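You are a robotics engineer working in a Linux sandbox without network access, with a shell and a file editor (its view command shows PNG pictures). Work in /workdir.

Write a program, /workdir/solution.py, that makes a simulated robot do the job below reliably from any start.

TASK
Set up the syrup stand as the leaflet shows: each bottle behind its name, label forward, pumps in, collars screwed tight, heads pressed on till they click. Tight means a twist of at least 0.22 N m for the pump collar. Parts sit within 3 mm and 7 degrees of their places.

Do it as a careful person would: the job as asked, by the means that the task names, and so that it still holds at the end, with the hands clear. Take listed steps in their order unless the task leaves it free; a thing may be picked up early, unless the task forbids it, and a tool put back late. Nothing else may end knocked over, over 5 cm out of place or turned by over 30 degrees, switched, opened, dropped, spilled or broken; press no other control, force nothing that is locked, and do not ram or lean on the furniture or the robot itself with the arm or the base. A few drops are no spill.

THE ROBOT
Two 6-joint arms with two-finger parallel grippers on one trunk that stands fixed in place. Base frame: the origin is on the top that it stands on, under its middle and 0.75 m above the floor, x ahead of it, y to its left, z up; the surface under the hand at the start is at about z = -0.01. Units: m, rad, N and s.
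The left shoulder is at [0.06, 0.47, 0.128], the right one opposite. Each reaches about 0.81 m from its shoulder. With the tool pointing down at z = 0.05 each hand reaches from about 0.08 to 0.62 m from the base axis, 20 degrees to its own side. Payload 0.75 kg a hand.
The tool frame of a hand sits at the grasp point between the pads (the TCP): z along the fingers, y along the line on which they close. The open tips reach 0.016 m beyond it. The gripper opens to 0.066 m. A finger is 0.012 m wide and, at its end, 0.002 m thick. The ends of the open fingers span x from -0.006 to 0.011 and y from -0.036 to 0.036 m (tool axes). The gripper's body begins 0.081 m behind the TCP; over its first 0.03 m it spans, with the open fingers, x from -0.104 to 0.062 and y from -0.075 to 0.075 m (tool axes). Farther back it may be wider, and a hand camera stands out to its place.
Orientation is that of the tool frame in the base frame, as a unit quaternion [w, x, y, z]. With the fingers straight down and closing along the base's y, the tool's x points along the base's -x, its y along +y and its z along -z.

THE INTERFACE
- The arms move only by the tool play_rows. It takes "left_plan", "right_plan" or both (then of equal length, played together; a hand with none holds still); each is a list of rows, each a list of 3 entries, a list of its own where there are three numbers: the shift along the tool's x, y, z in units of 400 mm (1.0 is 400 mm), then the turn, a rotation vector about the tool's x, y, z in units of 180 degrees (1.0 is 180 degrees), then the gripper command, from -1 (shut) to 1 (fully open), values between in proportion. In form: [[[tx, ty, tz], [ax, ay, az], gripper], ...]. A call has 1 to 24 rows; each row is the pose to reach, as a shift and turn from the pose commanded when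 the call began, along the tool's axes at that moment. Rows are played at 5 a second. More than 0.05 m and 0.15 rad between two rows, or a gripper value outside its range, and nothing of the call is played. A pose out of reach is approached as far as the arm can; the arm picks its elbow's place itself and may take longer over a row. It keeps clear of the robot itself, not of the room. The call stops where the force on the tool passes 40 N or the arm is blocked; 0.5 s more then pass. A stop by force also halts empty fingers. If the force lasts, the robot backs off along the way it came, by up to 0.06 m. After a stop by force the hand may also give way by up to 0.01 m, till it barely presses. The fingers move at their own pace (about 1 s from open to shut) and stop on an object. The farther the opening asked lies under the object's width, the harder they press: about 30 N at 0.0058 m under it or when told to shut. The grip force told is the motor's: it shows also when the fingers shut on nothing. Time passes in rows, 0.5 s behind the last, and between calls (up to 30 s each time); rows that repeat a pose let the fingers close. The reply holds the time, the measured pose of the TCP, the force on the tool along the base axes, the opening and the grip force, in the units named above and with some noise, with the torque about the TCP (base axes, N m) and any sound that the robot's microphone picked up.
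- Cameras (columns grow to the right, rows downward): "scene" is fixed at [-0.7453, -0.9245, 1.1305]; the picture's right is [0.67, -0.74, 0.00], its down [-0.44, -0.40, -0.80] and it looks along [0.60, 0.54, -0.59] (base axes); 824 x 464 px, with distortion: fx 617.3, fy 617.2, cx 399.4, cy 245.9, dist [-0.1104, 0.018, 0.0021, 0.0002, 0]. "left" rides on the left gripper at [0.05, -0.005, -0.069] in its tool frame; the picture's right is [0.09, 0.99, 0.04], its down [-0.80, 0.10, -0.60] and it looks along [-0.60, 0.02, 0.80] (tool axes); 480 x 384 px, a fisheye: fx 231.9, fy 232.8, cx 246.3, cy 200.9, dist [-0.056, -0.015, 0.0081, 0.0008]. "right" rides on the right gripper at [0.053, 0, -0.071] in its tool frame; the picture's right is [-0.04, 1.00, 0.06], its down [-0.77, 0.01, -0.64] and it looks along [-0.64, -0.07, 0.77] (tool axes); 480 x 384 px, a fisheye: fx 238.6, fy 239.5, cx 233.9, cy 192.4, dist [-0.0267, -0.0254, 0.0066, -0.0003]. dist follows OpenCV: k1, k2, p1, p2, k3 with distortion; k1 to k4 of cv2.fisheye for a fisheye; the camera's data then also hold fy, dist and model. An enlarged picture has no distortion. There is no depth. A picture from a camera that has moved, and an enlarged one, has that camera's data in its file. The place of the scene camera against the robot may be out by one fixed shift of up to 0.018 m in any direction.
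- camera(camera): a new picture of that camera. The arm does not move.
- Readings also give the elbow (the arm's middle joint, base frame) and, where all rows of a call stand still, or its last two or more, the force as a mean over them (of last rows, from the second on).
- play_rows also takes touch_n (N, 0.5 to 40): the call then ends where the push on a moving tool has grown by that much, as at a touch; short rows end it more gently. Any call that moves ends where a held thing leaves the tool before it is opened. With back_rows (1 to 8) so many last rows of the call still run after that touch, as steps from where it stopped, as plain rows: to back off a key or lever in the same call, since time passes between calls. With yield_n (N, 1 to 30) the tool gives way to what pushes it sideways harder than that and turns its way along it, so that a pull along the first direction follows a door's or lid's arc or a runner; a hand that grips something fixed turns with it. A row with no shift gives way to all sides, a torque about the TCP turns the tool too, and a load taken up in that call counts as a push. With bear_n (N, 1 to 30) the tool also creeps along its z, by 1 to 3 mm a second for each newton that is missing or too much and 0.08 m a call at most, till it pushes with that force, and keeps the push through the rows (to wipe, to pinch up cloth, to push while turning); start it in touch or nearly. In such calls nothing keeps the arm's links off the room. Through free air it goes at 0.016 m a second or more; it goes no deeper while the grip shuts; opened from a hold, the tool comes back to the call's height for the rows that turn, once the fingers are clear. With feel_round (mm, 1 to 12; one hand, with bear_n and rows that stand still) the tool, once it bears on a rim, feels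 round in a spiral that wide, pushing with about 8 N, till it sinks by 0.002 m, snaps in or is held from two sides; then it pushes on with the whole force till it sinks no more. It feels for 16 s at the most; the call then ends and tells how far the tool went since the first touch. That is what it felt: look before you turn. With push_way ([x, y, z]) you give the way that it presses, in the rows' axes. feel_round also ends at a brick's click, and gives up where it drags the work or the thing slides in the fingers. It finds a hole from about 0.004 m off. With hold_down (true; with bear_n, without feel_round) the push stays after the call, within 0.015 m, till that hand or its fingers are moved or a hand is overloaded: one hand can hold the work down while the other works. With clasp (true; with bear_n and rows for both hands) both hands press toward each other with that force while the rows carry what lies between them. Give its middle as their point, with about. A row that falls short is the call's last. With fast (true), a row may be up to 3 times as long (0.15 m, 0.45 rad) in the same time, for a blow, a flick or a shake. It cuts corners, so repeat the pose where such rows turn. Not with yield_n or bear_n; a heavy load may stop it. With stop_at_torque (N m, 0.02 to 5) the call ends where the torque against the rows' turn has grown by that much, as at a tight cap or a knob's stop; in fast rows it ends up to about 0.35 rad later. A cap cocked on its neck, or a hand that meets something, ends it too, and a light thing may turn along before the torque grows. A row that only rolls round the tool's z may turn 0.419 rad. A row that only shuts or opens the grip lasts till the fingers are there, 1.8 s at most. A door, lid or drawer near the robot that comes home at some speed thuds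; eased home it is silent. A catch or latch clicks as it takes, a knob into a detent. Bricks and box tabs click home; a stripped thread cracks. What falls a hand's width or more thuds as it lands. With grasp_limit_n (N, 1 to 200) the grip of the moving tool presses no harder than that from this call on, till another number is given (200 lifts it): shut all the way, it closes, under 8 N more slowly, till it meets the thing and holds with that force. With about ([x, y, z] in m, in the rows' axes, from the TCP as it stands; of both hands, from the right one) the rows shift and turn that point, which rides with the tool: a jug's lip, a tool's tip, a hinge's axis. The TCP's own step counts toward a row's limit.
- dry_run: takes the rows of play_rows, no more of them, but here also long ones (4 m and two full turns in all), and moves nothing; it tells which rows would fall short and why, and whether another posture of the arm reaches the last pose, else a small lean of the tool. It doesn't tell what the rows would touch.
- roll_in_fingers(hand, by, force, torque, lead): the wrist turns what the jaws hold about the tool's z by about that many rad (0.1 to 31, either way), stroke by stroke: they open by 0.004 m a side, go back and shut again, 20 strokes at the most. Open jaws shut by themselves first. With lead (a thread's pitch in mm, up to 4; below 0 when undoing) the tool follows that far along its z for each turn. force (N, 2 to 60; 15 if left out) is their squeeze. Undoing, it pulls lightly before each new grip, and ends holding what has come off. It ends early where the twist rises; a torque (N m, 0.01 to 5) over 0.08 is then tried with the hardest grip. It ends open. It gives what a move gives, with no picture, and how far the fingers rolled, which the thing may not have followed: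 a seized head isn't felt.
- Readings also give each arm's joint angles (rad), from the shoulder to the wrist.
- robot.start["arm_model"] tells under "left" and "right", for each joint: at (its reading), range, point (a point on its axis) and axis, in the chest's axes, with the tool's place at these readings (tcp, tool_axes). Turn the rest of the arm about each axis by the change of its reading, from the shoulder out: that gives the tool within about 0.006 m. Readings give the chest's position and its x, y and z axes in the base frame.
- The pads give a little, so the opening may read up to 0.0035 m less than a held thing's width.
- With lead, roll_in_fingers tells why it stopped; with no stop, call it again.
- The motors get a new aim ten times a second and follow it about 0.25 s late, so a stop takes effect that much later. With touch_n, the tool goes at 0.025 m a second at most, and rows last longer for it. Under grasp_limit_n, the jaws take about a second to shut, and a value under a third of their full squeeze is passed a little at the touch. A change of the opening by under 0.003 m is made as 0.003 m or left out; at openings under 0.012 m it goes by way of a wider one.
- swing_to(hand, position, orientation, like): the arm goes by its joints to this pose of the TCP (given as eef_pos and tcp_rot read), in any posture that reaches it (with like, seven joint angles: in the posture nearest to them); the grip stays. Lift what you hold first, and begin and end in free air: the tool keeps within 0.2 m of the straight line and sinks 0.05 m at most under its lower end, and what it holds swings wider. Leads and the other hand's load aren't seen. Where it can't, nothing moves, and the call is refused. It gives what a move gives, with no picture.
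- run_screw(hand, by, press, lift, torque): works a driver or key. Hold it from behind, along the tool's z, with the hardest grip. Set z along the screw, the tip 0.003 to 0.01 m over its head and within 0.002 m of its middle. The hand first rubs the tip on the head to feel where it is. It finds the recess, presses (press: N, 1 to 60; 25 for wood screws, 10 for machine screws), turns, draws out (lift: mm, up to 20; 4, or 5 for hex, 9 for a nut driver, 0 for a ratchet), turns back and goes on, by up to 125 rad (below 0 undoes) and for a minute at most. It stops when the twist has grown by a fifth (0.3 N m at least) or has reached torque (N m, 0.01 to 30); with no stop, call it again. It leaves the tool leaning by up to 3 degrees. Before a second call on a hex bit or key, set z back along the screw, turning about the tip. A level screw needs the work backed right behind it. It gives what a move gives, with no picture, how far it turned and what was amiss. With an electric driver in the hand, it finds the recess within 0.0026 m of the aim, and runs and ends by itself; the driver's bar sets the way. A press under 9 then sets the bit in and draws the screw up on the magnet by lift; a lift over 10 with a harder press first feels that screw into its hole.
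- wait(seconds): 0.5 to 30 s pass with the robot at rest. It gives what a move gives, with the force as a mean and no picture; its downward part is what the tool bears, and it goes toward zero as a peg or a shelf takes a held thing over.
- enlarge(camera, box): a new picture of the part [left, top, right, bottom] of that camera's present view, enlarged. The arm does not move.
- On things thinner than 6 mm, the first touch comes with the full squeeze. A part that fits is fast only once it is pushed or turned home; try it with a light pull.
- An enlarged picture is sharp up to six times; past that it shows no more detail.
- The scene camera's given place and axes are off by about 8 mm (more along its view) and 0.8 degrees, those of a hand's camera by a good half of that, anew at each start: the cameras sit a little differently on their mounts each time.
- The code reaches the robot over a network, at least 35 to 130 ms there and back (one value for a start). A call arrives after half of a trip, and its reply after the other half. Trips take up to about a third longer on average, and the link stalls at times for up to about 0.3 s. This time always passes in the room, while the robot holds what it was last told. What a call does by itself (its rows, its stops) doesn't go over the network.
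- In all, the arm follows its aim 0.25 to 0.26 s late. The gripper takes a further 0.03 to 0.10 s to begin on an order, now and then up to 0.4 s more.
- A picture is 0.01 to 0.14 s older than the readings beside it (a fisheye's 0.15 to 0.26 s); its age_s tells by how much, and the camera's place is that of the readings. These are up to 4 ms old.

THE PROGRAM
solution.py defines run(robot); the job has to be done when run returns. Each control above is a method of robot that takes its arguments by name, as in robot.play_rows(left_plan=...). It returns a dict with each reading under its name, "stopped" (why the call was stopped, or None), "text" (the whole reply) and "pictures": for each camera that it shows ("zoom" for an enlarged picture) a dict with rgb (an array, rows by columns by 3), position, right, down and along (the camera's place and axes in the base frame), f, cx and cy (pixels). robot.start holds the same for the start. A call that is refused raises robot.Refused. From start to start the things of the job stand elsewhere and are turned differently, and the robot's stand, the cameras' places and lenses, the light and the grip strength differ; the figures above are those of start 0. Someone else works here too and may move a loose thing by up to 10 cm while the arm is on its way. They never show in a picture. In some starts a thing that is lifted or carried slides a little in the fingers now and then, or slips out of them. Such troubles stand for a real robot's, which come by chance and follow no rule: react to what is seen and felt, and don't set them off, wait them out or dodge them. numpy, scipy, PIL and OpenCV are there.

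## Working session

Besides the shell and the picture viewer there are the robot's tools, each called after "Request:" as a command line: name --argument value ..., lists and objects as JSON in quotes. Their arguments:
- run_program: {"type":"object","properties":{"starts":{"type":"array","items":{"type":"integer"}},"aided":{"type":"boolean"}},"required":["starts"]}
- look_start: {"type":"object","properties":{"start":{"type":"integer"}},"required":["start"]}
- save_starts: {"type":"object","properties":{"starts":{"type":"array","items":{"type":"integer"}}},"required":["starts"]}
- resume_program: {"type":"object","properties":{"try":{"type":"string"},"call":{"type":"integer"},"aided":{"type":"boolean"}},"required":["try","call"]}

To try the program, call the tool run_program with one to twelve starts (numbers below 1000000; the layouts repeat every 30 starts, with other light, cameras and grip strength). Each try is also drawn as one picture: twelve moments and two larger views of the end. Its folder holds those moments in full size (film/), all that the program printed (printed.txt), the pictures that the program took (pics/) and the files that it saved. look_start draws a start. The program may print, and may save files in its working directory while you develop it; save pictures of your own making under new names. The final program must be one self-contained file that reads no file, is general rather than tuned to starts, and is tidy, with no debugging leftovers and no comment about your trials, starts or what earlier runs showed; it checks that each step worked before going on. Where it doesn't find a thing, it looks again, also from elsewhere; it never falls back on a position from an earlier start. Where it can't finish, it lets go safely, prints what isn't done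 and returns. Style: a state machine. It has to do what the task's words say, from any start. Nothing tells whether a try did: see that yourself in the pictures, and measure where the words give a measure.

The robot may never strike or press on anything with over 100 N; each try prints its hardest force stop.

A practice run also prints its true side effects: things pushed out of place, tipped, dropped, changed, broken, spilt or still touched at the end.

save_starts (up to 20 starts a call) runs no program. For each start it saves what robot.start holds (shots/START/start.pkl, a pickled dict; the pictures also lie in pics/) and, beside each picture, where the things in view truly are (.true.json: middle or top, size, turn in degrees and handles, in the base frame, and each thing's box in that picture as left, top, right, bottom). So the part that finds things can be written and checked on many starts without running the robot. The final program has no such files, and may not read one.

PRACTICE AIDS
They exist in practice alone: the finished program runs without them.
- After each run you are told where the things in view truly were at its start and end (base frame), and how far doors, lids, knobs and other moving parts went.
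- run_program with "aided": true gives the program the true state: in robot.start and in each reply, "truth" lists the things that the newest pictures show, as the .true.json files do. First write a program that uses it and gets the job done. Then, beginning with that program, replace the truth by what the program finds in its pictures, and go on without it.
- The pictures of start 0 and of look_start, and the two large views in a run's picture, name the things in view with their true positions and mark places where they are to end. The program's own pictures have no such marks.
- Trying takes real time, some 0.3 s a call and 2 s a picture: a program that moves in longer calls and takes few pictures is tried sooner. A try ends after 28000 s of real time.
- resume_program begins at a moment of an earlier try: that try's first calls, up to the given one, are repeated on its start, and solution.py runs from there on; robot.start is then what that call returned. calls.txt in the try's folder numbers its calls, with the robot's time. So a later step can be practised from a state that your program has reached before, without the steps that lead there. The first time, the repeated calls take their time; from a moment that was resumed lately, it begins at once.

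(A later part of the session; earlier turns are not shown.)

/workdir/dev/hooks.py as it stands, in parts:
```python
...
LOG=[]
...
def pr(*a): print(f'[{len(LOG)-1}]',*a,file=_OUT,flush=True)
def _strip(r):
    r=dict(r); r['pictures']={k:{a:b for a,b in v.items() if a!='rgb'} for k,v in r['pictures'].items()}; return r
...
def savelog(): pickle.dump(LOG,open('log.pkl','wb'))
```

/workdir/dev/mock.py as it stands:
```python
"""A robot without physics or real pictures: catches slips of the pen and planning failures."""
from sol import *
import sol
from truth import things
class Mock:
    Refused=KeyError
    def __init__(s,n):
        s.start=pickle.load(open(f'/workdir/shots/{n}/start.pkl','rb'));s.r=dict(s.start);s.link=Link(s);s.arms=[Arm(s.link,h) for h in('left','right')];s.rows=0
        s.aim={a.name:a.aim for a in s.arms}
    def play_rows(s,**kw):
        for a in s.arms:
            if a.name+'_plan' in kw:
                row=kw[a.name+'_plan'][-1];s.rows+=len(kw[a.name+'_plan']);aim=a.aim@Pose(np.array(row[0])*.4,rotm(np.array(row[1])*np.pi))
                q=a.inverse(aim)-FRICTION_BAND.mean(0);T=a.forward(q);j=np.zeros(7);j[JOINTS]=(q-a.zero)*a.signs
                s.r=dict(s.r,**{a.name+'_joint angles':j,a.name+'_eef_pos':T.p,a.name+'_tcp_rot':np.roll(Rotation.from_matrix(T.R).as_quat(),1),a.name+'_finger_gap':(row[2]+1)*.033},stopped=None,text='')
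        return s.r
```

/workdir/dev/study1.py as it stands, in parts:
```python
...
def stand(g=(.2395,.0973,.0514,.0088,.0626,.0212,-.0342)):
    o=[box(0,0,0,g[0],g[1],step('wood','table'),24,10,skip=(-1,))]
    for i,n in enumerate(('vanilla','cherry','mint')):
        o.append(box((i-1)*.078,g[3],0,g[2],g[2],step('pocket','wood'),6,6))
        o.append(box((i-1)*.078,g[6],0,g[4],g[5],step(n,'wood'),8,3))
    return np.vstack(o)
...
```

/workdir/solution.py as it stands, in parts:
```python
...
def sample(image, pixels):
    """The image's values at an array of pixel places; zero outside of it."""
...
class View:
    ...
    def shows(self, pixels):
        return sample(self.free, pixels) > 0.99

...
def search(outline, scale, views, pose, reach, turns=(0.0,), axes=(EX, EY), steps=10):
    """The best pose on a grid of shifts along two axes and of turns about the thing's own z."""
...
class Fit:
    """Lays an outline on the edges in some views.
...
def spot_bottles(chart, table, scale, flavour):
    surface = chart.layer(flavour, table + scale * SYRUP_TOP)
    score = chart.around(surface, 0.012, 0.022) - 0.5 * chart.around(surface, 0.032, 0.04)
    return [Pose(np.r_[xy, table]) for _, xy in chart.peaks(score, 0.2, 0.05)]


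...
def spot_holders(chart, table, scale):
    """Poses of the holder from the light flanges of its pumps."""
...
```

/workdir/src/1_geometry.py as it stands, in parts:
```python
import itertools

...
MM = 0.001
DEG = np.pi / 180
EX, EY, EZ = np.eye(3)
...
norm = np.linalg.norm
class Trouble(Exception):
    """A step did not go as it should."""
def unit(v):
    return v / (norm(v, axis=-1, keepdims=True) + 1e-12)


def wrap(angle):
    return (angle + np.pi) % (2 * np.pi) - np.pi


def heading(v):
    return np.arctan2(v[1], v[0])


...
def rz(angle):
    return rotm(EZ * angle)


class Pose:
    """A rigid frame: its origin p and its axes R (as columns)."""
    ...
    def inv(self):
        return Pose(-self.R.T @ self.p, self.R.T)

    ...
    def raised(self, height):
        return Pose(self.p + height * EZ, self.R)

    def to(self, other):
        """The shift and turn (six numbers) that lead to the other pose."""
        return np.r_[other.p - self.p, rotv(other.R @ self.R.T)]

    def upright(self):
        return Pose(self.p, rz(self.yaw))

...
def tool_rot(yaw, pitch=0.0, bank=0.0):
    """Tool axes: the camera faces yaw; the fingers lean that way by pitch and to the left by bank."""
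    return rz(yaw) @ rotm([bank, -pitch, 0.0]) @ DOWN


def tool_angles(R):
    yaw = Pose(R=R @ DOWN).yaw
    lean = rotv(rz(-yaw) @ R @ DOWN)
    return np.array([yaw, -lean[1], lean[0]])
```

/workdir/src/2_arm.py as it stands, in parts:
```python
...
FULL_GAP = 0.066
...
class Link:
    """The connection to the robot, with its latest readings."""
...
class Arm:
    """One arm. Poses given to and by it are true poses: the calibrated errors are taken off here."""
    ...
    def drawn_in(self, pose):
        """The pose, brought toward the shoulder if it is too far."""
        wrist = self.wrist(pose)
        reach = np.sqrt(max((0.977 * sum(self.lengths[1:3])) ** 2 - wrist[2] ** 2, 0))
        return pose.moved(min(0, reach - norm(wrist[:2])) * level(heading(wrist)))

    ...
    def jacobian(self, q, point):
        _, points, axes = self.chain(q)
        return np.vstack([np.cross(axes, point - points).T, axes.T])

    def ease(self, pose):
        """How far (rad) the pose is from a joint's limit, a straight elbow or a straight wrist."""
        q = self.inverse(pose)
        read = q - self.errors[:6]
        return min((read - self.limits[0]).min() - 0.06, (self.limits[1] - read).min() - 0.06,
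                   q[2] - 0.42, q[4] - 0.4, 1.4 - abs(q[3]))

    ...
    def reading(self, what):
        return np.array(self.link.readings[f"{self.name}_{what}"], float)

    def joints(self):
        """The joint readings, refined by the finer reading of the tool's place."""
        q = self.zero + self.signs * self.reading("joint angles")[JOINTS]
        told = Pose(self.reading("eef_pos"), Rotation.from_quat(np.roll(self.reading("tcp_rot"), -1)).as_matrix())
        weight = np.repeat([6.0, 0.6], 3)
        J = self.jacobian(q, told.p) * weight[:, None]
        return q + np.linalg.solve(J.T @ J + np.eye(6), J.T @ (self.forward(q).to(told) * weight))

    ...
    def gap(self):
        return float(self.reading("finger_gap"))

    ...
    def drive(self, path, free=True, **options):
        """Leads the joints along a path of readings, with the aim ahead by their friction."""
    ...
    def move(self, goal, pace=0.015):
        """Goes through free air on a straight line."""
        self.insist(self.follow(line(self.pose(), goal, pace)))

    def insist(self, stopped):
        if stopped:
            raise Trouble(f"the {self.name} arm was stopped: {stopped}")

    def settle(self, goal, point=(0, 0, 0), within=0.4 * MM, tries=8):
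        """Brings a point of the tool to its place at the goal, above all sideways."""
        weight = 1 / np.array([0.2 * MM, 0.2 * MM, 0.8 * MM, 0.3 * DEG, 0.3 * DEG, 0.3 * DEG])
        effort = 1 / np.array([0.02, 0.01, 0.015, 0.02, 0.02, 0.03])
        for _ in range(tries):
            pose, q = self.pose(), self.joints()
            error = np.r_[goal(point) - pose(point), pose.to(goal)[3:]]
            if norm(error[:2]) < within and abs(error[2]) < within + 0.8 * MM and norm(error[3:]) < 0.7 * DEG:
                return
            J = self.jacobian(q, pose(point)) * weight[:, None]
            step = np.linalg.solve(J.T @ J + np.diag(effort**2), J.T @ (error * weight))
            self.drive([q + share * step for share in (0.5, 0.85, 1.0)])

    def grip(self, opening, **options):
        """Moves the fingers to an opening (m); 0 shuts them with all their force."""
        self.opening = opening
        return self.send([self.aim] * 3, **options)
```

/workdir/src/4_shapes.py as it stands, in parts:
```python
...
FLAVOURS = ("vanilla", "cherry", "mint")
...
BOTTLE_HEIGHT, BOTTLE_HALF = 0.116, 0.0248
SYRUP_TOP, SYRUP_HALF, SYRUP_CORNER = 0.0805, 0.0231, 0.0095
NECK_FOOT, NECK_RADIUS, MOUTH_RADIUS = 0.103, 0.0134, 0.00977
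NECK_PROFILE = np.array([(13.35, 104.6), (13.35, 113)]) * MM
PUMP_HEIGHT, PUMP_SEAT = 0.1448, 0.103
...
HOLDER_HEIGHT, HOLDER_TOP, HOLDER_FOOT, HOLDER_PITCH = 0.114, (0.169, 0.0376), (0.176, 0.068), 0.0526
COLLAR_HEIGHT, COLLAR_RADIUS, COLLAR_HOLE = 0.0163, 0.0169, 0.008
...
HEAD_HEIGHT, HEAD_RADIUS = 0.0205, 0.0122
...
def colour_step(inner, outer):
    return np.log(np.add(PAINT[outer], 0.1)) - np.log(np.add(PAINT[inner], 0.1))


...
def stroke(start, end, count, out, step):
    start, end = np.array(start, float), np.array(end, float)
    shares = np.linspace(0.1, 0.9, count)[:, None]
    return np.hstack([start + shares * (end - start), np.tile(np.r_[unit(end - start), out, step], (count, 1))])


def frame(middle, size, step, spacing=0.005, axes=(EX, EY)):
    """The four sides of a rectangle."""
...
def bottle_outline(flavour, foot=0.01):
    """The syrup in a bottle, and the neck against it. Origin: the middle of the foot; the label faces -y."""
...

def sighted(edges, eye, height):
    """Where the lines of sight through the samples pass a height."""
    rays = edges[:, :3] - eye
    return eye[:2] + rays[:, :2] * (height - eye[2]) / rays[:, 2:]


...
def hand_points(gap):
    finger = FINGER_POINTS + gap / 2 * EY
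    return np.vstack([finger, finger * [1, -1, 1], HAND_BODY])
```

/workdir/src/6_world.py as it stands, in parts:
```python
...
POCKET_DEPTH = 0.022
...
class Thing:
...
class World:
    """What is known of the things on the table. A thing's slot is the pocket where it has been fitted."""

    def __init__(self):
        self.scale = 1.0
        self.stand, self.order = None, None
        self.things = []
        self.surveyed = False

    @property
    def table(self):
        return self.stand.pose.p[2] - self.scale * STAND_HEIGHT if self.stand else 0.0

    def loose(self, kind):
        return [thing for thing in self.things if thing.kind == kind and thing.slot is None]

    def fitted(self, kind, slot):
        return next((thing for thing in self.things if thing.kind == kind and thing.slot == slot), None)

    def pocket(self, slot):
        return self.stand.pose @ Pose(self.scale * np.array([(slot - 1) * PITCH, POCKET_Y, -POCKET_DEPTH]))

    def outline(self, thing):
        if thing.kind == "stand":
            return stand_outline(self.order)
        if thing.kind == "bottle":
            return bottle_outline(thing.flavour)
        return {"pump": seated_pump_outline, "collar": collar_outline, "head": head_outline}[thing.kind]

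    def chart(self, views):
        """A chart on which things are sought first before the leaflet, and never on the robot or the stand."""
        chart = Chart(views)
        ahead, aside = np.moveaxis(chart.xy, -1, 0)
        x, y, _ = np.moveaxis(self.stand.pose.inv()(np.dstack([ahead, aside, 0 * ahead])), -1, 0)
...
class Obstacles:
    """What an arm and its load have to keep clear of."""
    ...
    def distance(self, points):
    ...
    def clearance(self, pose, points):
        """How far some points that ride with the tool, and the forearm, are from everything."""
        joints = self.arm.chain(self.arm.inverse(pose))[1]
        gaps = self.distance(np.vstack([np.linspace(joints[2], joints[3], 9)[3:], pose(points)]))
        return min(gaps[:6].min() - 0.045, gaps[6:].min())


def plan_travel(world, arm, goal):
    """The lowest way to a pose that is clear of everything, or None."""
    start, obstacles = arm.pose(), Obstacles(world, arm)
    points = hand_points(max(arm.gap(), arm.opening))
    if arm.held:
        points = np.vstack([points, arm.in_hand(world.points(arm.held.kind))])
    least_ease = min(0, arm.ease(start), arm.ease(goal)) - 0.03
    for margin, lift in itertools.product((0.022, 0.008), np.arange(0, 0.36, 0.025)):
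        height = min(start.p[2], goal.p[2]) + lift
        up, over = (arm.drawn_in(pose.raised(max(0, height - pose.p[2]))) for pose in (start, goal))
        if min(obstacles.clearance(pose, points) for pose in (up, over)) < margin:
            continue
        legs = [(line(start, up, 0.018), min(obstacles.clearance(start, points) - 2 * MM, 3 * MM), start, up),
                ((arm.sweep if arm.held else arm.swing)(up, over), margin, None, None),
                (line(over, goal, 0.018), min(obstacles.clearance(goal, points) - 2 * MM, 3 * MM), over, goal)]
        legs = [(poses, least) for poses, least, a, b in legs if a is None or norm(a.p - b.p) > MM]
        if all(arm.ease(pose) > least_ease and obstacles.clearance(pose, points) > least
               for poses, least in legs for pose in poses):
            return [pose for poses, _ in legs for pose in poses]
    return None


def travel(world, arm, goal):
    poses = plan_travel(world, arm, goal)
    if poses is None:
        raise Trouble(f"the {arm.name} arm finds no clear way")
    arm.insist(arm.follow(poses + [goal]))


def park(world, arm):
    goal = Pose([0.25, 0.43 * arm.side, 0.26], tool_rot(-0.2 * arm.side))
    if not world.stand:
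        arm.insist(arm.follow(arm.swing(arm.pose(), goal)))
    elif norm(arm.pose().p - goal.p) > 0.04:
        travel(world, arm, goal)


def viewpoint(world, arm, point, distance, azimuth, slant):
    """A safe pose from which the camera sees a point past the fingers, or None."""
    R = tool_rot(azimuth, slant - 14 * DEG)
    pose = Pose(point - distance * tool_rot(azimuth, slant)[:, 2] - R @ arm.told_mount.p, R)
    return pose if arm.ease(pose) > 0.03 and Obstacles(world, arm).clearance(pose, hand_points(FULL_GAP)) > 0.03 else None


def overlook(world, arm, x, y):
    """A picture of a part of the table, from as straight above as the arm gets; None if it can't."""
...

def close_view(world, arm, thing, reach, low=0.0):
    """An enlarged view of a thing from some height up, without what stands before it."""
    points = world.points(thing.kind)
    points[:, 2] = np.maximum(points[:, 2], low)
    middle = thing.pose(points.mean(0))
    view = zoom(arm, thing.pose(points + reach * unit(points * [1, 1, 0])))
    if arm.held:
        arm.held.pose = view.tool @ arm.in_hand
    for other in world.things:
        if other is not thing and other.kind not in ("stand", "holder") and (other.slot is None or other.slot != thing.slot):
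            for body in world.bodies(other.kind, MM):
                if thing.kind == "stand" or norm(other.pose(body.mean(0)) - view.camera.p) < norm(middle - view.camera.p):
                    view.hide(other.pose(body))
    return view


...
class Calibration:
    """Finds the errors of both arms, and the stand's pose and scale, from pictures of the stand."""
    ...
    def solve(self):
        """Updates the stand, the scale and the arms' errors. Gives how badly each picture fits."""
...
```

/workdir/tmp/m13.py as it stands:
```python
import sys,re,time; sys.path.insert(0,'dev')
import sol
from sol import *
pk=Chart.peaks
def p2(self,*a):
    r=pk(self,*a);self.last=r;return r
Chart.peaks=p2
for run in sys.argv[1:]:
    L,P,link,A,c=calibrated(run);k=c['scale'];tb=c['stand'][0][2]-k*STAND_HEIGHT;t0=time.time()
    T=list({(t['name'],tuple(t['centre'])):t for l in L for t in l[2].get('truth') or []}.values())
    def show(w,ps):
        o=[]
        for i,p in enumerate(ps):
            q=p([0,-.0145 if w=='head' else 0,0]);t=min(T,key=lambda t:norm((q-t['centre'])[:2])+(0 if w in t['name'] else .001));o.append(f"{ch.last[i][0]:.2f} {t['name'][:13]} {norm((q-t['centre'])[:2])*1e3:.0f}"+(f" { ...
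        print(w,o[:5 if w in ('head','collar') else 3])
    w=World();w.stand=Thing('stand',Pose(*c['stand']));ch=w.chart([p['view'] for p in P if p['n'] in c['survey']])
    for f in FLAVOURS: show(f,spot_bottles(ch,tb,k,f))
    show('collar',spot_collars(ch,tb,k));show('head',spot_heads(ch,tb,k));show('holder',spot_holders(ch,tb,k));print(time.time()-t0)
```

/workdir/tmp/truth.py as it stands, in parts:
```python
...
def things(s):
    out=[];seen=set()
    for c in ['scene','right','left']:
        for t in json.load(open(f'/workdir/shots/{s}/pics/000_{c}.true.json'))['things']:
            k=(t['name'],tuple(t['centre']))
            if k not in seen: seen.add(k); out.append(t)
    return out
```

```bash
cd /workdir
python3 - <<'EOF'
p='src/2_arm.py';s=open(p).read()
a=s.index('    def settle(self');b=s.index('    def grip(self')
s=s[:a]+'''    def off(self, goal, point):
        """The shift of a point of the tool, and the turn, that lead to the goal."""
        pose = self.pose()
        return np.r_[goal(point) - pose(point), pose.to(goal)[3:]]

    def nudge(self, goal, point):
        """A small move that brings a point of the tool to its place at the goal, above all sideways."""
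        weight = 1 / np.array([0.2 * MM, 0.2 * MM, 0.6 * MM, 0.3 * DEG, 0.3 * DEG, 0.3 * DEG])
        effort = 1 / np.array([0.02, 0.01, 0.015, 0.02, 0.02, 0.03])
        q = self.joints()
        J = self.jacobian(q + self.errors[:6], self.pose()(point)) * weight[:, None]
        step = np.linalg.solve(J.T @ J + np.diag(effort**2), J.T @ (self.off(goal, point) * weight))
        self.insist(self.drive([q + share * step for share in (0.5, 0.85, 1.0)]))

    def settle(self, goal, point, within=0.4 * MM, tries=8):
        for _ in range(tries):
            error = self.off(goal, point)
            if norm(error[:2]) < within and abs(error[2]) < within + 0.8 * MM and norm(error[3:]) < 0.7 * DEG:
                return
            self.nudge(goal, point)

    def lower(self, goal, point, step=2 * MM, push=5 * MM):
        """Goes down in steps to the goal, or till it is borne against an aim that lies push deeper. Gives the height left."""
        height, lag, band = -self.off(goal, point)[2], 0, self.band
        while height > 0.5 * MM and lag < push:
            before, down = height, min(step, height + 0.5 * MM)
            self.nudge(goal.raised(before - down), point)
            height = -self.off(goal, point)[2]
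            lag += down - (before - height)
            if before - height > 0.6 * down:
                lag, band = 0, self.band
        self.band = band
        return height

'''+s[b:]
open(p,'w').write(s)

p='src/4_shapes.py';s=open(p).read()
s=s.replace('''NECK_FOOT, NECK_RADIUS''','''LABEL_BANDS, LABEL_HALF = (0.0313, 0.0473, 0.0637, 0.0785), 0.0125
NECK_FOOT, NECK_RADIUS''',1)
s=s.replace('''def sighted(edges''','''def labelled_bottle_outline(flavour):
    plain, step = bottle_outline(flavour), colour_step(flavour, "table")
    bands = np.vstack([stroke((-LABEL_HALF, -BOTTLE_HALF, z), (LABEL_HALF, -BOTTLE_HALF, z), 8, way * EZ, step + 0.2)
                       for z, way in zip(LABEL_BANDS, (1, -1, 1, -1))])

    def outline(eye):
        return np.vstack([plain(eye), bands[unit(eye - bands[:, :3])[:, 1] < -0.2]])
    return outline


def sighted(edges''')
open(p,'w').write(s)

p='src/6_world.py';s=open(p).read()
s=s.replace("            return bottle_outline(thing.flavour)","            return (labelled_bottle_outline if thing in self.things else bottle_outline)(thing.flavour)")
s=s.replace('''def close_view(world, arm, thing, reach, low=0.0):
    """An enlarged view of a thing from some height up, without what stands before it."""
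    points = world.points(thing.kind)
    points[:, 2] = np.maximum(points[:, 2], low)
''','''def close_view(world, arm, thing, reach):
    """An enlarged view of a thing, without what stands before it."""
    points = world.points(thing.kind)
    if thing.kind == "pump" and thing is not arm.held:
        points[:, 2] = np.maximum(points[:, 2], world.scale * PUMP_SEAT)
''')
s=s.replace('''    if arm.held:
        arm.held.pose = view.tool @ arm.in_hand
''','').replace('''    middle = thing.pose(points.mean(0))
''','''    if arm.held:
        arm.held.pose = arm.pose() @ arm.in_hand
    middle = thing.pose(points.mean(0))
''')
open(p,'w').write(s)
EOF
cat > src/7_finding.py <<'EOF'
# ------------------------------------------------------------------- finding

SURVEY = [(0.08, 0.25), (0.1, 0.08), (0.22, 0.02), (0.36, 0.03), (0.46, 0.15), (0.33, 0.17), (0.2, 0.2), (0.22, 0.34),
          (0.35, 0.33), (0.48, 0.32)]
SURVEY += [(x, -y) for x, y in SURVEY] + [(0.5, -0.46), (0.33, -0.46)]
LEAST_MATCH = {"stand": 0.7, "bottle": 0.55, "pump": 0.6, "collar": 0.65, "head": 0.75}
ROUND = ("pump", "collar")


def measure(world, thing, views, reach, turn=8 * DEG, tilt=0.3 * DEG):
    """Corrects the pose of a thing that stands about where it is thought to. False if it isn't there."""
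    outline, turn = world.outline(thing), 0 if thing.kind in ROUND else turn
    turns = np.linspace(-turn, turn, 2 * int(turn / (4 * DEG)) + 1)
    guess = search(outline, world.scale, views, thing.pose.upright(), reach, turns)
    fit = Fit(outline, world.scale, views, guess, [0.01, 0.01, 3 * MM, tilt, tilt, turn + 1e-4], 2 * MM)
    found = fit.match > LEAST_MATCH[thing.kind] and abs(fit.pose.p[2] - guess.p[2]) < 0.008
    if found:
        world.shift(thing, fit.pose)
    return found


def label_contrasts(world, bottle, view):
    """For each face that the view shows, by its quarter turns, how much it has of the label's bands."""
    contrasts = {}
    bands = np.array([[(x, -BOTTLE_HALF, z) for x in np.linspace(-0.01, 0.01, 9) for z in np.linspace(low, high, 11)[2:-2]]
                      for low, high in zip(LABEL_BANDS, LABEL_BANDS[1:])])
    for quarter in range(4):
        pose = bottle.pose @ Pose(R=rz(quarter * np.pi / 2))
        points = pose(world.scale * bands)
        pixels = view.pixels(points)
        if unit(view.camera.p - points.mean((0, 1))) @ pose.R[:, 1] < -0.17 and view.shows(pixels).mean() > 0.9:
            low, middle, high = np.log(sample(view.rgb, pixels).min(-1) + 8)
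            contrasts[quarter] = min(np.median(low), np.median(high)) - np.percentile(middle, 25)
    return contrasts


def look_round(world, arms, thing):
    """Brings a camera to one side of a thing after another. Yields the arm each time."""
    point = thing.pose.p + world.scale * {"bottle": 0.06, "holder": HOLDER_HEIGHT}.get(thing.kind, 0.01) * EZ
    arm = min(arms, key=lambda arm: norm(point - arm.shoulder))
    make_room(world, arms, arm)
    out, seen = heading(point - arm.shoulder), []
    sides = list(out + np.array([0, 30, -30, 60, -60, 90, -90, 120, -120, 150, -150]) * DEG)
    while sides:
        side = max(sides, key=lambda side: min([abs(wrap(side - other)) for other in seen] + [80 * DEG]))
        sides.remove(side)
        for slant in np.array([36, 30] if thing.kind == "bottle" else [18, 28, 8]) * DEG:
            pose = viewpoint(world, arm, point, (0.3 - point[2]) / np.cos(slant), side, slant)
            if pose and plan_travel(world, arm, pose):
                travel(world, arm, pose)
                seen.append(side)
                yield arm
                break


def inspect(world, arms, thing):
    """Whether a closer look confirms a collar or a head."""
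    return any(measure(world, thing, [close_view(world, arm, thing, 0.014)], 0.012, 16 * DEG)
               for arm in itertools.islice(look_round(world, arms, thing), 2))


def inspect_bottle(world, arms, bottle):
    """Whether closer looks confirm a bottle and show which face has the label."""
    faces, misses = {}, 0
    for arm in look_round(world, arms, bottle):
        view = close_view(world, arm, bottle, 0.016)
        if measure(world, bottle, [view], 0.014, 8 * DEG if faces else 44 * DEG):
            faces.update(label_contrasts(world, bottle, view))
        else:
            misses += 1
        labelled = [quarter for quarter in faces if faces[quarter] > 0.25] or set(range(4)) - set(faces)
        if len(labelled) == 1:
            bottle.pose = bottle.pose @ Pose(R=rz(labelled.pop() * np.pi / 2))
            return True
        if misses > 1 + len(faces):
            break
    return False


def inspect_holder(world, arms, holder):
    """The pumps that closer looks show in the holder."""
    seats = [holder.pose @ Pose(world.scale * np.array([slot * HOLDER_PITCH, 0, HOLDER_HEIGHT - PUMP_SEAT]))
             for slot in (-1, 0, 1)]
    pumps, found = [Thing("pump", seat) for seat in seats], []
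    for arm in itertools.islice(look_round(world, arms, holder), 2):
        found += [pump for pump in pumps
                  if pump not in found and measure(world, pump, [close_view(world, arm, pump, 0.014)], 0.012)]
        if len(found) >= world.missing("pump"):
            break
    return found


def identify(world, arms, views):
    """Adds to the world what is missing in it and is found in the views."""
    chart, table, scale = world.chart(views), world.table, world.scale

    def candidates(kind, poses, flavour=None):
        fresh = (Thing(kind, pose, flavour) for pose in poses
                 if all(norm((pose.p - other.pose.p)[:2]) > 0.02 for other in world.things))
        return itertools.takewhile(lambda _: world.missing(kind, flavour), itertools.islice(fresh, 5))

    for flavour in FLAVOURS:
        for bottle in candidates("bottle", spot_bottles(chart, table, scale, flavour), flavour):
            if inspect_bottle(world, arms, bottle):
                world.things.append(bottle)
    for kind, spot in (("collar", spot_collars), ("head", spot_heads)):
        for thing in candidates(kind, spot(chart, table, scale)) if world.missing(kind) else []:
            if inspect(world, arms, thing):
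                world.things.append(thing)
    for holder in candidates("holder", spot_holders(chart, table, scale)) if world.missing("holder") else []:
        pumps = inspect_holder(world, arms, holder)
        if len(pumps) >= world.missing("pump"):
            world.things += [holder] + pumps


def survey(world, arms, places):
    """Looks at places of the table from above and takes up what is found there."""
    views = []
    for x, y in places:
        arm = min(arms, key=lambda arm: abs(arm.shoulder[1] - y))
        make_room(world, arms, arm)
        views.append(overlook(world, arm, x, y))
    identify(world, arms, [view for view in views if view])


EOF
python3 - <<'EOF'
p='/workdir/src/6_world.py';s=open(p).read()
s=s.replace('''        self.surveyed = False
''','')
s=s.replace('''    def loose(self, kind):''','''    @property
    def surveyed(self):
        """Whether all that stands tall is known."""
        return not self.missing("bottle") and not self.missing("holder")

    def missing(self, kind, flavour=None):
        known = [thing for thing in self.things if thing.kind == kind and flavour in (None, thing.flavour)]
        return (1 if flavour or kind == "holder" else 3) - len(known)

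    def shift(self, thing, pose):
        """Gives a thing a new pose; the stand takes along what is fitted in it."""
        for other in self.things if thing is self.stand else []:
            if other.slot is not None:
                other.pose = pose @ thing.pose.inv() @ other.pose
        thing.pose = pose

    def loose(self, kind):''')
s=s.replace('''def viewpoint(''','''def make_room(world, arms, arm):
    for other in arms:
        if other is not arm:
            park(world, other)


def viewpoint(''')
open(p,'w').write(s)
EOF
cat > src/8_handling.py <<'EOF'
# ------------------------------------------------------------ planning grips

PINCH = np.array([0.0035, 0, 0.010])
ALL_ROUND = range(0, 360, 15)
# height and width where the pads meet it; headings and pitches of the tool (degrees, the best pitch first);
# straight way up that the hand needs where it is taken and where it is fitted
Handle = collections.namedtuple("Handle", "height width headings pitches rise_from rise_to")
HANDLES = {
    "bottle": Handle(0.058, 2 * BOTTLE_HALF, (0, 90, 180, 270), (15, 25, 5, 35, 45), 0.08, 0.036),
    "pump": Handle(0.115, 0.0151, ALL_ROUND, (20, 30, 10, 40, 50, 58, 66), 0.115, 0.115),
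    "collar": Handle(0.009, 2 * COLLAR_RADIUS, ALL_ROUND, (10, 20, 0, 30), 0.04, 0.065),
    "head": Handle(0.011, 2 * HEAD_RADIUS, (60, 75, 90, 105, 120, 240, 255, 270, 285, 300), (10, 20, 0, 30), 0.04, 0.04),
}
Move = collections.namedtuple("Move", "merit arm thing hold target")


class GripPlanner:
    """Finds how a thing is best held so that it can be both taken and set down."""

    def __init__(self, world, arms, thing, slot=None):
        self.world, self.arms, self.thing, self.handle = world, arms, thing, HANDLES[thing.kind]
        mates = [other for other in world.things if other is thing or slot is not None and other.slot == slot]
        self.obstacles = {arm: Obstacles(world, arm, mates) for arm in arms}
        self.hand = hand_points(open_gap(world, thing))
        self.known = {}

    def hold(self, azimuth, pitch):
        """The tool's pose in the thing's frame."""
        R = tool_rot(azimuth * DEG, pitch * DEG)
        return Pose(self.world.scale * self.handle.height * EZ - R @ PINCH, R)

    def merit(self, arm, tool, rise):
        """From 0 to 1, how easily and freely the tool comes straight down to a pose; below 0 if it can't."""
        key = (arm.name, rise, *np.round(np.r_[tool.p, tool.R[:, 0], tool.R[:, 2]], 3))
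        if key not in self.known:
            merit = min(arm.ease(tool), arm.ease(tool.raised(rise)) + 0.02, 0.3) / 0.27 - 0.1
            if merit > 0:
                room = min(self.obstacles[arm].clearance(tool.raised(height), self.hand) for height in (0, rise / 2, rise))
                merit = min(merit, (room - 3 * MM) / 0.012) if tool(self.hand)[:, 2].min() > self.world.table - 4 * MM else -1
            self.known[key] = merit
        return self.known[key]

    def best(self, source, target, rise):
        """The best move from one pose to another, or None. A round thing may end turned."""
        turns = ALL_ROUND if self.thing.kind in ROUND else [0]
        targets, best = [target @ Pose(R=rz(turn * DEG)) for turn in turns], None
        for (rank, pitch), arm, azimuth in itertools.product(enumerate(self.handle.pitches), self.arms, self.handle.headings):
            hold, most = self.hold(azimuth, pitch), 1 - 0.08 * rank
            if best and best.merit >= most:
                break
            taking = self.merit(arm, source @ hold, self.handle.rise_from)
            for end in targets if taking > 0 else []:
                setting = self.merit(arm, end @ hold, rise)
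                merit = most * (min(taking, setting) + taking * setting) / 2
                if setting > 0 and (not best or merit > best.merit):
                    best = Move(merit, arm, self.thing, hold, end)
        return best

    def relay(self, target):
        """The best first move to a free place of the table from which the target can be reached, or None."""
        world, best = self.world, None
        places = np.array([(x, y, world.table + 0.01) for x in np.arange(0.1, 0.36, 0.02) for y in np.arange(-0.24, 0.25, 0.02)])
        room = np.minimum(self.obstacles[self.arms[0]].distance(places), 0.075) - 0.03 * abs(places[:, 1] - target.p[1] / 2)
        for _ in range(8):
            place = places[room.argmax()]
            if room.max() < 0.045 or best and best.merit > 0.8:
                break
            room[norm(places - place, axis=1) < 0.05] = 0
            for yaw in [0] if self.thing.kind in ROUND else range(0, 360, 30):
                stop = Pose([*place[:2], world.table], rz(yaw * DEG))
                second = self.best(stop, target, self.handle.rise_to)
                first = second and self.best(self.thing.pose, stop, self.handle.rise_from)
                if first and (not best or first.merit * second.merit > best.merit):
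                    best = first._replace(merit=first.merit * second.merit)
        return best


def open_gap(world, thing):
    return min(world.scale * HANDLES[thing.kind].width + 0.018, FULL_GAP)


# ------------------------------------------------------------------ handling


class Lost(Trouble):
    """A thing isn't where it was thought to be."""

    def __init__(self, thing, how):
        super().__init__(f"the {thing} {how}")
        self.thing = thing


def take(world, move):
    """Grips a thing, lifts it a little and sees how it sits in the fingers."""
    arm, thing, handle = move.arm, move.thing, HANDLES[move.thing.kind]
    above = world.points(thing.kind)[:, 2].max() - world.scale * handle.height + 0.022
    arm.grip(FULL_GAP)
    travel(world, arm, (thing.pose @ move.hold).raised(above))
    if not measure(world, thing, [close_view(world, arm, thing, 0.014)], 0.012):
        raise Lost(thing, "is not where it was")
    tool = thing.pose @ move.hold
    arm.opening = open_gap(world, thing)
    arm.move(tool.raised(above - 0.008))
    arm.settle(tool.raised(above - 0.008), PINCH, 1.5 * MM)
    arm.move(tool.raised(5 * MM), 0.008)
    arm.settle(tool, PINCH, 0.6 * MM)
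    arm.grip(0)
    arm.held, arm.in_hand = thing, move.hold.inv()
    check_hold(world, arm)
    arm.move(arm.pose().raised(handle.rise_from if thing.kind == "pump" else 0.02), 0.008)
    check_hold(world, arm)


def check_hold(world, arm):
    """Measures how the held thing sits in the fingers."""
    thing, handle = arm.held, HANDLES[arm.held.kind]
    if arm.gap() < 0.2 * handle.width:
        arm.held = None
        raise Lost(thing, "is not in the fingers")
    view = close_view(world, arm, thing, 0.006)
    outline = pump_outline if thing.kind == "pump" else world.outline(thing)
    spread = np.r_[[3 * MM] * 3, [2 * DEG] * 2, 1e-4 if thing.kind in ROUND else 3 * DEG]
    fit = Fit(outline, world.scale, [view], view.tool @ arm.in_hand, spread, 2 * MM)
    if fit.match > 0.4:
        arm.in_hand = view.tool.inv() @ fit.pose


def let_go(world, arm):
    """Opens the fingers and draws them up from the thing."""
    thing, handle = arm.held, HANDLES[arm.held.kind]
    tool = arm.pose()
    thing.pose, arm.held = tool @ arm.in_hand, None
    arm.grip(open_gap(world, thing))
    above = world.points(thing.kind)[:, 2].max() - world.scale * handle.height + 0.022
    arm.move(arm.drawn_in(tool.raised(above)), 0.01)


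def set_down(world, arm, target):
    """Stands the held thing on the table."""
    travel(world, arm, target.raised(0.015) @ arm.in_hand.inv())
    check_hold(world, arm)
    arm.lower(target.raised(-0.01) @ arm.in_hand.inv(), arm.in_hand.p, 3 * MM)
    let_go(world, arm)


def fit_bottle(world, arm, slot):
    """Stands the held bottle in its pocket."""
    rim = world.scale * POCKET_DEPTH
    travel(world, arm, world.pocket(slot).raised(rim + 0.014) @ arm.in_hand.inv())
    check_hold(world, arm)
    if not measure(world, world.stand, [close_view(world, arm, world.stand, 0.005)], 0.008, 4 * DEG):
        raise Lost(world.stand, "is not where it was")
    goal, foot = world.pocket(slot) @ arm.in_hand.inv(), arm.in_hand.p
    arm.settle(goal.raised(rim + 4 * MM), foot, 0.3 * MM)
    left = arm.lower(goal.raised(-0.012), foot) - 0.012
    if left > 0.01:
        raise Trouble("the bottle doesn't go in")
    arm.held.slot = slot
    let_go(world, arm)


EOF
sed -i 's/^import itertools/import collections\nimport itertools/' src/1_geometry.py
cat >> dev/hooks.py <<'EOF'
U6=np.repeat([1e3,1/DEG],3)
def truth(word,near=None):
    for l in LOG[::-1]:
        T=[t for t in l[2].get('truth') or [] if word in t['name']]
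        if T: return min(T,key=lambda t:0 if near is None else norm(np.subtract(t['centre'],near)))
def tr(thing):
    t=truth({'pump':'syrup pump','bottle':thing.flavour}.get(thing.kind,thing.kind),thing.pose.p)
    return (t['centre'],t['yaw'],t.get('foot_top_z')) if t else None
FITS=[]
_fit=Fit.__init__
def _f(self,*a,**k): _fit(self,*a,**k); FITS.append(self)
Fit.__init__=_f
_measure=measure
def measure(world,thing,views,*a,**k):
    b=thing.pose;r=_measure(world,thing,views,*a,**k);f=FITS[-1]
    pr('measure',thing,r,round(f.match,2),f.support,'d',b.to(f.pose)*U6,'at',f.pose.p*1e3,round(f.pose.yaw/DEG,1),tr(thing));return r
_ch=check_hold
def check_hold(world,arm,*a,**k):
    b=arm.in_hand;t=arm.held;pr('gap',arm.gap(),arm.reading('grasp_force'));r=_ch(world,arm,*a,**k);f=FITS[-1]
    h=world.scale*HANDLES[t.kind].height*EZ
    pr('hold',t,round(f.match,2),f.support,'d',b.to(arm.in_hand)*U6,'pinch',arm.in_hand(h)*1e3,tr(t));return r
_nudge=Arm.nudge
VERB=[1]
def _n(self,goal,point):
    _nudge(self,goal,point)
    if VERB[0]: pr('   nudge off',self.off(goal,point)*U6,'z',round(self.pose()(point)[2]*1e3,1),'F',self.reading('contact_force'))
Arm.nudge=_n
_lc=label_contrasts
def label_contrasts(*a):
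    r=_lc(*a);pr('label',{k:round(float(v),2) for k,v in r.items()});return r
_P=lambda P:None if P is None else (P.p,P.R)
CHECK={}
def checkpoint(world,arms,name):
    n=len(LOG)-1+BASE[0]
    CHECK[n]=dict(scale=world.scale,order=world.order,things=[(t.kind,_P(t.pose),t.flavour,t.slot) for t in world.things],start={k:v for k,v in LOG[0][2].items() if k!='truth'},read=_strip(arms[0].link.readings),
      arms=[dict(errors=a.errors,band=a.band,aim=_P(a.aim),opening=a.opening,held=world.things.index(a.held) if a.held else None,in_hand=_P(a.in_hand)) for a in arms])
    pickle.dump(CHECK,open('check.pkl','wb'));pr('CHECKPOINT',n,name,round(time.process_time()),arms[0].link.readings['time_s'])
    pickle.dump(dict(survey=[i for i,l in enumerate(LOG) if l[0]=='camera'][2:24],errors={a.name:a.errors for a in arms},stand=_P(world.stand.pose),scale=world.scale),open('calib.pkl','wb'))
BASE=[0];RESUME=None
def begin(robot):
    world=World()
    if RESUME is None:
        link=Link(robot);return link,[Arm(link,h) for h in('left','right')],world
    BASE[0],c=RESUME
    st=dict(c['start']);st['pictures']={k:dict(v,rgb=np.zeros((384,480,3),np.uint8)) for k,v in st['pictures'].items()}
    class R:
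        start=st
        def __getattr__(s,k): return getattr(robot,k)
    link=Link(R());arms=[Arm(link,h) for h in('left','right')];link.readings=robot.start if 'time_s' in robot.start else c['read']
    world.scale,world.order=c['scale'],c['order']
    for kind,P,f,slot in c['things']:
        t=Thing(kind,Pose(*P),f);t.slot=slot;world.things.append(t)
    world.stand=world.things[0]
    for a,d in zip(arms,c['arms']):
        a.errors,a.band,a.aim,a.opening=d['errors'],d['band'],Pose(*d['aim']),d['opening']
        if d['held'] is not None: a.held,a.in_hand=world.things[d['held']],Pose(*d['in_hand'])
    return link,arms,world
EOF
cat > dev/resume.py <<'EOF'
"""resume.py RUN CALL: appends the checkpoint to solution.py"""
import sys,pickle,base64
c=pickle.load(open(sys.argv[1]+'/check.pkl','rb'));n=int(sys.argv[2])
open('/workdir/solution.py','a').write(f"\nimport base64\nRESUME=pickle.loads(base64.b64decode({base64.b64encode(pickle.dumps((n,c[n])))!r}))\n")
EOF
cat > dev/exp6.py <<'EOF'

def run(robot):
    link,arms,world=begin(robot)
    try:
        if not world.stand:
            for a in arms: park(world,a)
            Calibration(world,arms).run();checkpoint(world,arms,'calibrated')
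            survey(world,arms,SURVEY);pr([str(t) for t in world.things]);checkpoint(world,arms,'surveyed')
        for slot in (2,1,0):
            while not world.fitted('bottle',slot):
                b=[t for t in world.loose('bottle') if t.flavour==world.order[slot]][0]
                g=GripPlanner(world,arms,b);m=g.best(b.pose,world.pocket(slot),g.handle.rise_to);direct=bool(m)
                m=m or g.relay(world.pocket(slot))
                pr('MOVE',b,direct,m.merit,m.arm.name,tool_angles((b.pose@m.hold).R)/DEG,m.target.p)
                make_room(world,arms,m.arm);take(world,m)
                if direct: fit_bottle(world,m.arm,slot)
                else: set_down(world,m.arm,m.target)
                measure(world,b,[close_view(world,m.arm,b,.008)],.006);pr('rel',world.pocket(slot).to(b.pose)*U6)
                checkpoint(world,arms,'bottle')
    except Trouble as e: pr('TROUBLE',e);print(e)
    finally: savelog()
EOF
cat > tmp/t3.py <<'EOF'
import sys,time; sys.path.insert(0,'dev')
from mock import *
D=pickle.load(open('dev/layouts.pkl','rb'))
def mkworld(n):
    w=World();T=D[n];s=[t for t in T if t['name']=='syrup stand']
    if not s: return
    s=s[0];w.stand=Thing('stand',Pose(np.r_[s['centre'][:2],s['foot_top_z'][1]],rz(s['yaw']*DEG)));w.things=[w.stand];w.order=FLAVOURS;tb=w.table
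    for t in T:
        P=Pose(np.r_[t['centre'][:2],tb],rz(t['yaw']*DEG));m=t['name']
        if 'bottle' in m: w.things.append(Thing('bottle',P,m.split()[0]))
        if m=='syrup pump': w.things.append(Thing('pump',P.raised(.011)))
        if m=='pump collar': w.things.append(Thing('collar',P))
        if m=='pump holder': w.things.append(Thing('holder',P))
        if m=='pump head': w.things.append(Thing('head',P@Pose([0,.0145,0])))
    return w
if __name__=='__main__':
  for n in range(30):
    w=mkworld(n)
    if not w: continue
    m=Mock(n);o=[];t0=time.time()
    for kind,h in(('bottle',0),('pump',.013),('collar',.104),('head',.149)):
        o.append('|')
        for slot in (2,1,0) if kind=='bottle' else (0,1,2):
            tg=w.pocket(slot).raised(h);C=[t for t in w.loose(kind) if t.flavour in(None,FLAVOURS[slot])];r=''
            G=[GripPlanner(w,m.arms,t,slot) for t in C];M=[x for x in(g.best(g.thing.pose,tg,g.handle.rise_to) for g in G) if x]
            if not M and kind!='pump':
                x=G[0].relay(tg);r='R'
                if x: x.thing.pose=x.target;M=[G[0].best(x.target,tg,G[0].handle.rise_to)];r+=f'{x.merit:.1f}'
            if not M: o.append('FAIL');continue
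            x=max(M,key=lambda x:x.merit);x.thing.pose,x.thing.slot=x.target,slot
            o.append(f"{r}{x.arm.name[0]}{tool_angles(x.hold.R)[1]/DEG:.0f}:{x.merit:.1f}")
    print(n,*o,round(time.time()-t0),flush=True)
EOF
./mk dev/hooks.py dev/exp6.py; python3 tmp/t3.py
```

```text
1598 solution.py
0 | l45:0.5 l25:0.9 l15:1.0 | r30:0.1 r20:0.1 r10:0.2 | l10:1.0 r10:1.0 r20:0.9 | l20:0.9 r10:1.0 r10:1.0 4
1 | R1.0r25:0.9 r25:0.8 l15:1.0 | r20:0.1 r10:0.2 r10:0.2 | l20:0.9 r10:1.0 r10:1.0 | r30:0.8 r10:1.0 r10:0.8 6
2 | r5:0.6 l15:0.1 l15:1.0 | r20:0.1 r10:0.2 r10:0.2 | l10:1.0 r10:1.0 r10:1.0 | l10:1.0 r10:1.0 r10:1.0 4
3 | l45:0.5 l25:0.3 l15:1.0 | r58:0.1 r30:0.1 r10:0.2 | l20:0.9 r20:0.9 r10:1.0 | l20:0.9 r20:0.8 r10:1.0 4
4 | R1.0r15:1.0 R0.9r5:0.9 l15:1.0 | r30:0.1 r20:0.1 r10:0.2 | l20:0.9 r10:1.0 r10:1.0 | r30:0.8 r20:0.9 r10:1.0 5
5 | l45:0.5 l25:0.9 l5:0.3 | r20:0.1 r10:0.2 r10:0.2 | l10:1.0 r10:1.0 r10:1.0 | r20:0.9 r10:1.0 r10:1.0 5
6 | R1.0r15:1.0 l15:1.0 l5:0.8 | r58:0.1 r30:0.1 r20:0.1 | l10:1.0 r20:0.9 r10:1.0 | l10:1.0 r30:0.1 r10:0.7 4
7 | l45:0.7 l25:0.9 R1.0l15:1.0 | r30:0.1 r20:0.1 r10:0.2 | l10:1.0 r10:1.0 r10:1.0 | l20:0.9 r10:1.0 r10:0.3 5
9 | l45:0.1 l25:0.3 l15:1.0 | r30:0.1 r20:0.1 r10:0.2 | l20:0.9 r20:0.9 r20:0.9 | r30:0.8 r10:1.0 r10:1.0 5
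10 | R1.0r15:1.0 l25:0.9 l15:1.0 | r20:0.1 r10:0.2 r10:0.2 | l10:1.0 r10:1.0 r10:1.0 | l20:0.7 r10:1.0 r10:1.0 4
12 | r15:1.0 r5:0.9 R1.0r15:1.0 | r10:0.2 r10:0.2 r10:0.2 | r10:1.0 r10:1.0 r10:1.0 | r10:1.0 r10:1.0 r10:1.0 4
13 | l35:0.8 R0.9l15:1.0 l15:1.0 | l66:0.1 r58:0.1 r30:0.1 | l10:1.0 l10:1.0 r20:0.9 | l10:1.0 l20:0.9 R0.7r30:0.8 7
14 | r25:0.8 l45:0.5 l15:0.6 | r30:0.1 r20:0.1 r10:0.2 | r20:0.8 r10:1.0 r10:1.0 | r30:0.8 r10:1.0 r10:1.0 5
15 | l25:0.2 l5:0.5 l15:1.0 | r58:0.1 r50:0.1 r30:0.1 | l10:1.0 l20:0.9 l30:0.4 | l10:1.0 R0.3l20:0.9 r20:0.4 7
16 | r35:0.8 l15:1.0 l15:1.0 | r58:0.1 r58:0.1 r20:0.1 | l10:1.0 l20:0.9 r20:0.9 | l10:1.0 l30:0.8 r30:0.8 4
17 | R0.4r15:1.0 l25:0.9 l15:1.0 | r50:0.1 r30:0.1 r20:0.1 | l10:1.0 r20:0.9 r30:0.7 | l10:1.0 l30:0.8 r10:1.0 5
18 | r35:0.1 R1.0r15:1.0 r5:0.9 | r20:0.1 r10:0.2 r10:0.2 | r10:0.9 r20:0.8 r20:0.7 | r20:0.9 r10:0.9 r10:0.9 6
19 | R1.0r15:1.0 l25:0.5 l15:1.0 | r50:0.1 r30:0.1 r20:0.1 | l20:0.9 r20:0.9 r10:1.0 | l20:0.9 r30:0.8 r10:1.0 4
20 | l25:0.1 l15:1.0 l15:1.0 | r20:0.1 r10:0.2 r10:0.2 | l10:1.0 r10:1.0 r10:1.0 | l10:1.0 r10:1.0 r20:0.9 4
21 | r15:0.9 l35:0.4 l15:0.2 | r30:0.1 r20:0.1 r10:0.2 | r20:0.9 r10:1.0 r30:0.2 | r30:0.8 r10:1.0 r10:1.0 5
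22 | r15:1.0 R1.0r15:1.0 l15:0.9 | r30:0.1 r10:0.2 r10:0.2 | r20:0.9 r10:1.0 R1.0r10:1.0 | r20:0.9 r10:1.0 r10:1.0 6
23 | R1.0r15:1.0 R1.0r15:1.0 l15:1.0 | r30:0.1 r10:0.2 r10:0.2 | l20:0.9 r10:1.0 r10:1.0 | l30:0.8 r20:0.9 r-0:0.7 5
25 | R1.0r15:1.0 l45:0.1 l15:1.0 | r20:0.1 r10:0.2 r10:0.2 | l10:1.0 r10:1.0 r10:1.0 | r20:0.9 r10:1.0 r10:1.0 5
26 | r35:0.7 l25:0.8 l15:1.0 | r30:0.1 r20:0.1 r10:0.2 | l20:0.9 r10:1.0 r10:1.0 | l20:0.9 r10:1.0 r20:0.6 5
27 | r45:0.0 R1.0r15:1.0 l35:0.5 | r20:0.1 r10:0.2 r10:0.2 | r20:0.9 r10:1.0 r10:1.0 | r30:0.8 r10:1.0 r20:0.9 4
28 | r35:0.7 R1.0r15:1.0 r5:0.9 | r20:0.1 r10:0.2 r10:0.2 | r20:0.9 r10:1.0 r10:1.0 | r20:0.4 r10:0.7 r20:0.6 5
29 | R1.0r15:1.0 l35:0.8 l15:1.0 | r30:0.1 r20:0.1 r10:0.2 | l20:0.9 r10:1.0 r10:1.0 | l20:0.8 r10:1.0 r10:1.0 5
```

Request:
run_program --starts '[0,16]' --aided true

```text
start 0: the program ran to its end; ended at 329 s after 206 calls; force stops 0; side effects: sy bottle1 is still touched; picture: runs/013_start0/film.png
truly, at the start (base frame, m): vanilla syrup bottle middle [0.169, 0.133, 0.046], turned -138.0 degrees; syrup pump middle [0.334, -0.319, 0.071], turned -47.0 degrees; cherry syrup bottle middle [0.423, 0.297, 0.046], turned 12.0 degrees; syrup pump middle [0.376, -0.348, 0.071], turned 18.0 degrees; mint syrup bottle middle [0.455, 0.148, 0.046], turned -90.0 degrees; syrup pump middle [0.417, -0.377, 0.071], turned -29.0 degrees; pump collar middle [0.313, 0.175, -0.002], turned -119.0 degrees; pump head middle [0.271, -0.2, 0.0], turned 152.0 degrees; pump collar middle [0.248, 0.109, -0.002], turned -18.0 degrees; pump head middle [0.188, -0.111, 0.0], turned -100.0 degrees; pump collar middle [0.236, 0.015, -0.002], turned -126.0 degrees; pump head middle [0.152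, -0.163, 0.0], turned -98.0 degrees; pump holder middle [0.376, -0.348, 0.046], turned -35.0 degrees; syrup stand middle [0.357, -0.042, 0.005], turned -102.0 degrees; syrup stand leaflet middle [0.562, -0.066, 0.123], turned -100.0 degrees; wooden hopper lid middle [0.377, 0.405, 0.0], turned -111.0 degrees
truly, at the end (base frame, m): vanilla syrup bottle middle [0.169, 0.133, 0.046], turned -138.0 degrees; syrup pump middle [0.334, -0.319, 0.071], turned -47.0 degrees; cherry syrup bottle middle [0.366, -0.045, 0.074], turned -104.0 degrees; syrup pump middle [0.376, -0.348, 0.071], turned 18.0 degrees; mint syrup bottle middle [0.349, -0.118, 0.056], turned -103.0 degrees; syrup pump middle [0.417, -0.377, 0.071], turned -29.0 degrees; pump collar middle [0.313, 0.175, -0.002], turned -119.0 degrees; pump head middle [0.271, -0.2, 0.0], turned 152.0 degrees; pump collar middle [0.248, 0.109, -0.002], turned -18.0 degrees; pump head middle [0.188, -0.111, 0.0], turned -100.0 degrees; pump collar middle [0.236, 0.015, -0.002], turned -126.0 degrees; pump head middle [0.152, -0.163, 0.0], turned -98.0 degrees; syrup stand middle [0.357, -0.042, 0.005], turned -102.0 degrees; syrup stand leaflet middle [0.562, -0.066, 0.123], turned -100.0 degrees; pump holder middle [0.376, -0.348, 0.046], turned -35.0 degrees; red tin middle [0.047, -0.619, 0.005], turned -81.0 degrees
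the bottle doesn't go in

start 16: the program ran to its end; ended at 269 s after 141 calls; force stops 0; side effects: none; picture: runs/013_start16/film.png
truly, at the start (base frame, m): vanilla syrup bottle middle [0.303, 0.315, 0.058], turned 87.0 degrees; syrup pump middle [0.343, -0.26, 0.084], turned -66.0 degrees; cherry syrup bottle middle [0.385, 0.211, 0.058], turned -93.0 degrees; syrup pump middle [0.394, -0.275, 0.084], turned 157.0 degrees; mint syrup bottle middle [0.199, 0.146, 0.058], turned -70.0 degrees; syrup pump middle [0.445, -0.291, 0.084], turned 65.0 degrees; pump collar middle [0.187, -0.148, 0.007], turned 57.0 degrees; pump head middle [0.317, -0.042, 0.01], turned 89.0 degrees; pump collar middle [0.282, 0.077, 0.007], turned -80.0 degrees; pump head middle [0.243, -0.058, 0.01], turned -65.0 degrees; pump collar middle [0.282, 0.003, 0.007], turned -102.0 degrees; pump head middle [0.29, 0.149, 0.01], turned -28.0 degrees; pump holder middle [0.394, -0.275, 0.057], turned -17.0 degrees; syrup stand middle [0.417, 0.025, 0.015], turned -91.0 degrees; syrup stand leaflet middle [0.607, 0.166, 0.132], turned -89.0 degrees; wooden hopper lid middle [0.318, 0.423, 0.009], turned -54.0 degrees
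truly, at the end (base frame, m): vanilla syrup bottle middle [0.303, 0.315, 0.058], turned 87.0 degrees; syrup pump middle [0.343, -0.26, 0.084], turned -66.0 degrees; cherry syrup bottle middle [0.385, 0.211, 0.058], turned -93.0 degrees; syrup pump middle [0.394, -0.275, 0.084], turned 157.0 degrees; mint syrup bottle middle [0.199, 0.146, 0.058], turned -70.0 degrees; syrup pump middle [0.445, -0.291, 0.084], turned 65.0 degrees; pump collar middle [0.187, -0.148, 0.007], turned 57.0 degrees; pump head middle [0.317, -0.042, 0.01], turned 89.0 degrees; pump collar middle [0.282, 0.077, 0.007], turned -80.0 degrees; pump head middle [0.243, -0.058, 0.01], turned -65.0 degrees; pump collar middle [0.282, 0.003, 0.007], turned -102.0 degrees; pump head middle [0.29, 0.149, 0.01], turned -28.0 degrees; timer knob middle [0.259, 0.47, 0.008], turned -79.0 degrees; wooden hopper lid middle [0.318, 0.423, 0.009], turned -54.0 degrees; rubber bellows middle [0.316, 0.54, 0.017], turned -60.0 degrees; copper grounds spout middle [0.224, 0.57, 0.018], turned -123.0 degrees
the mint bottle is not where it was
```

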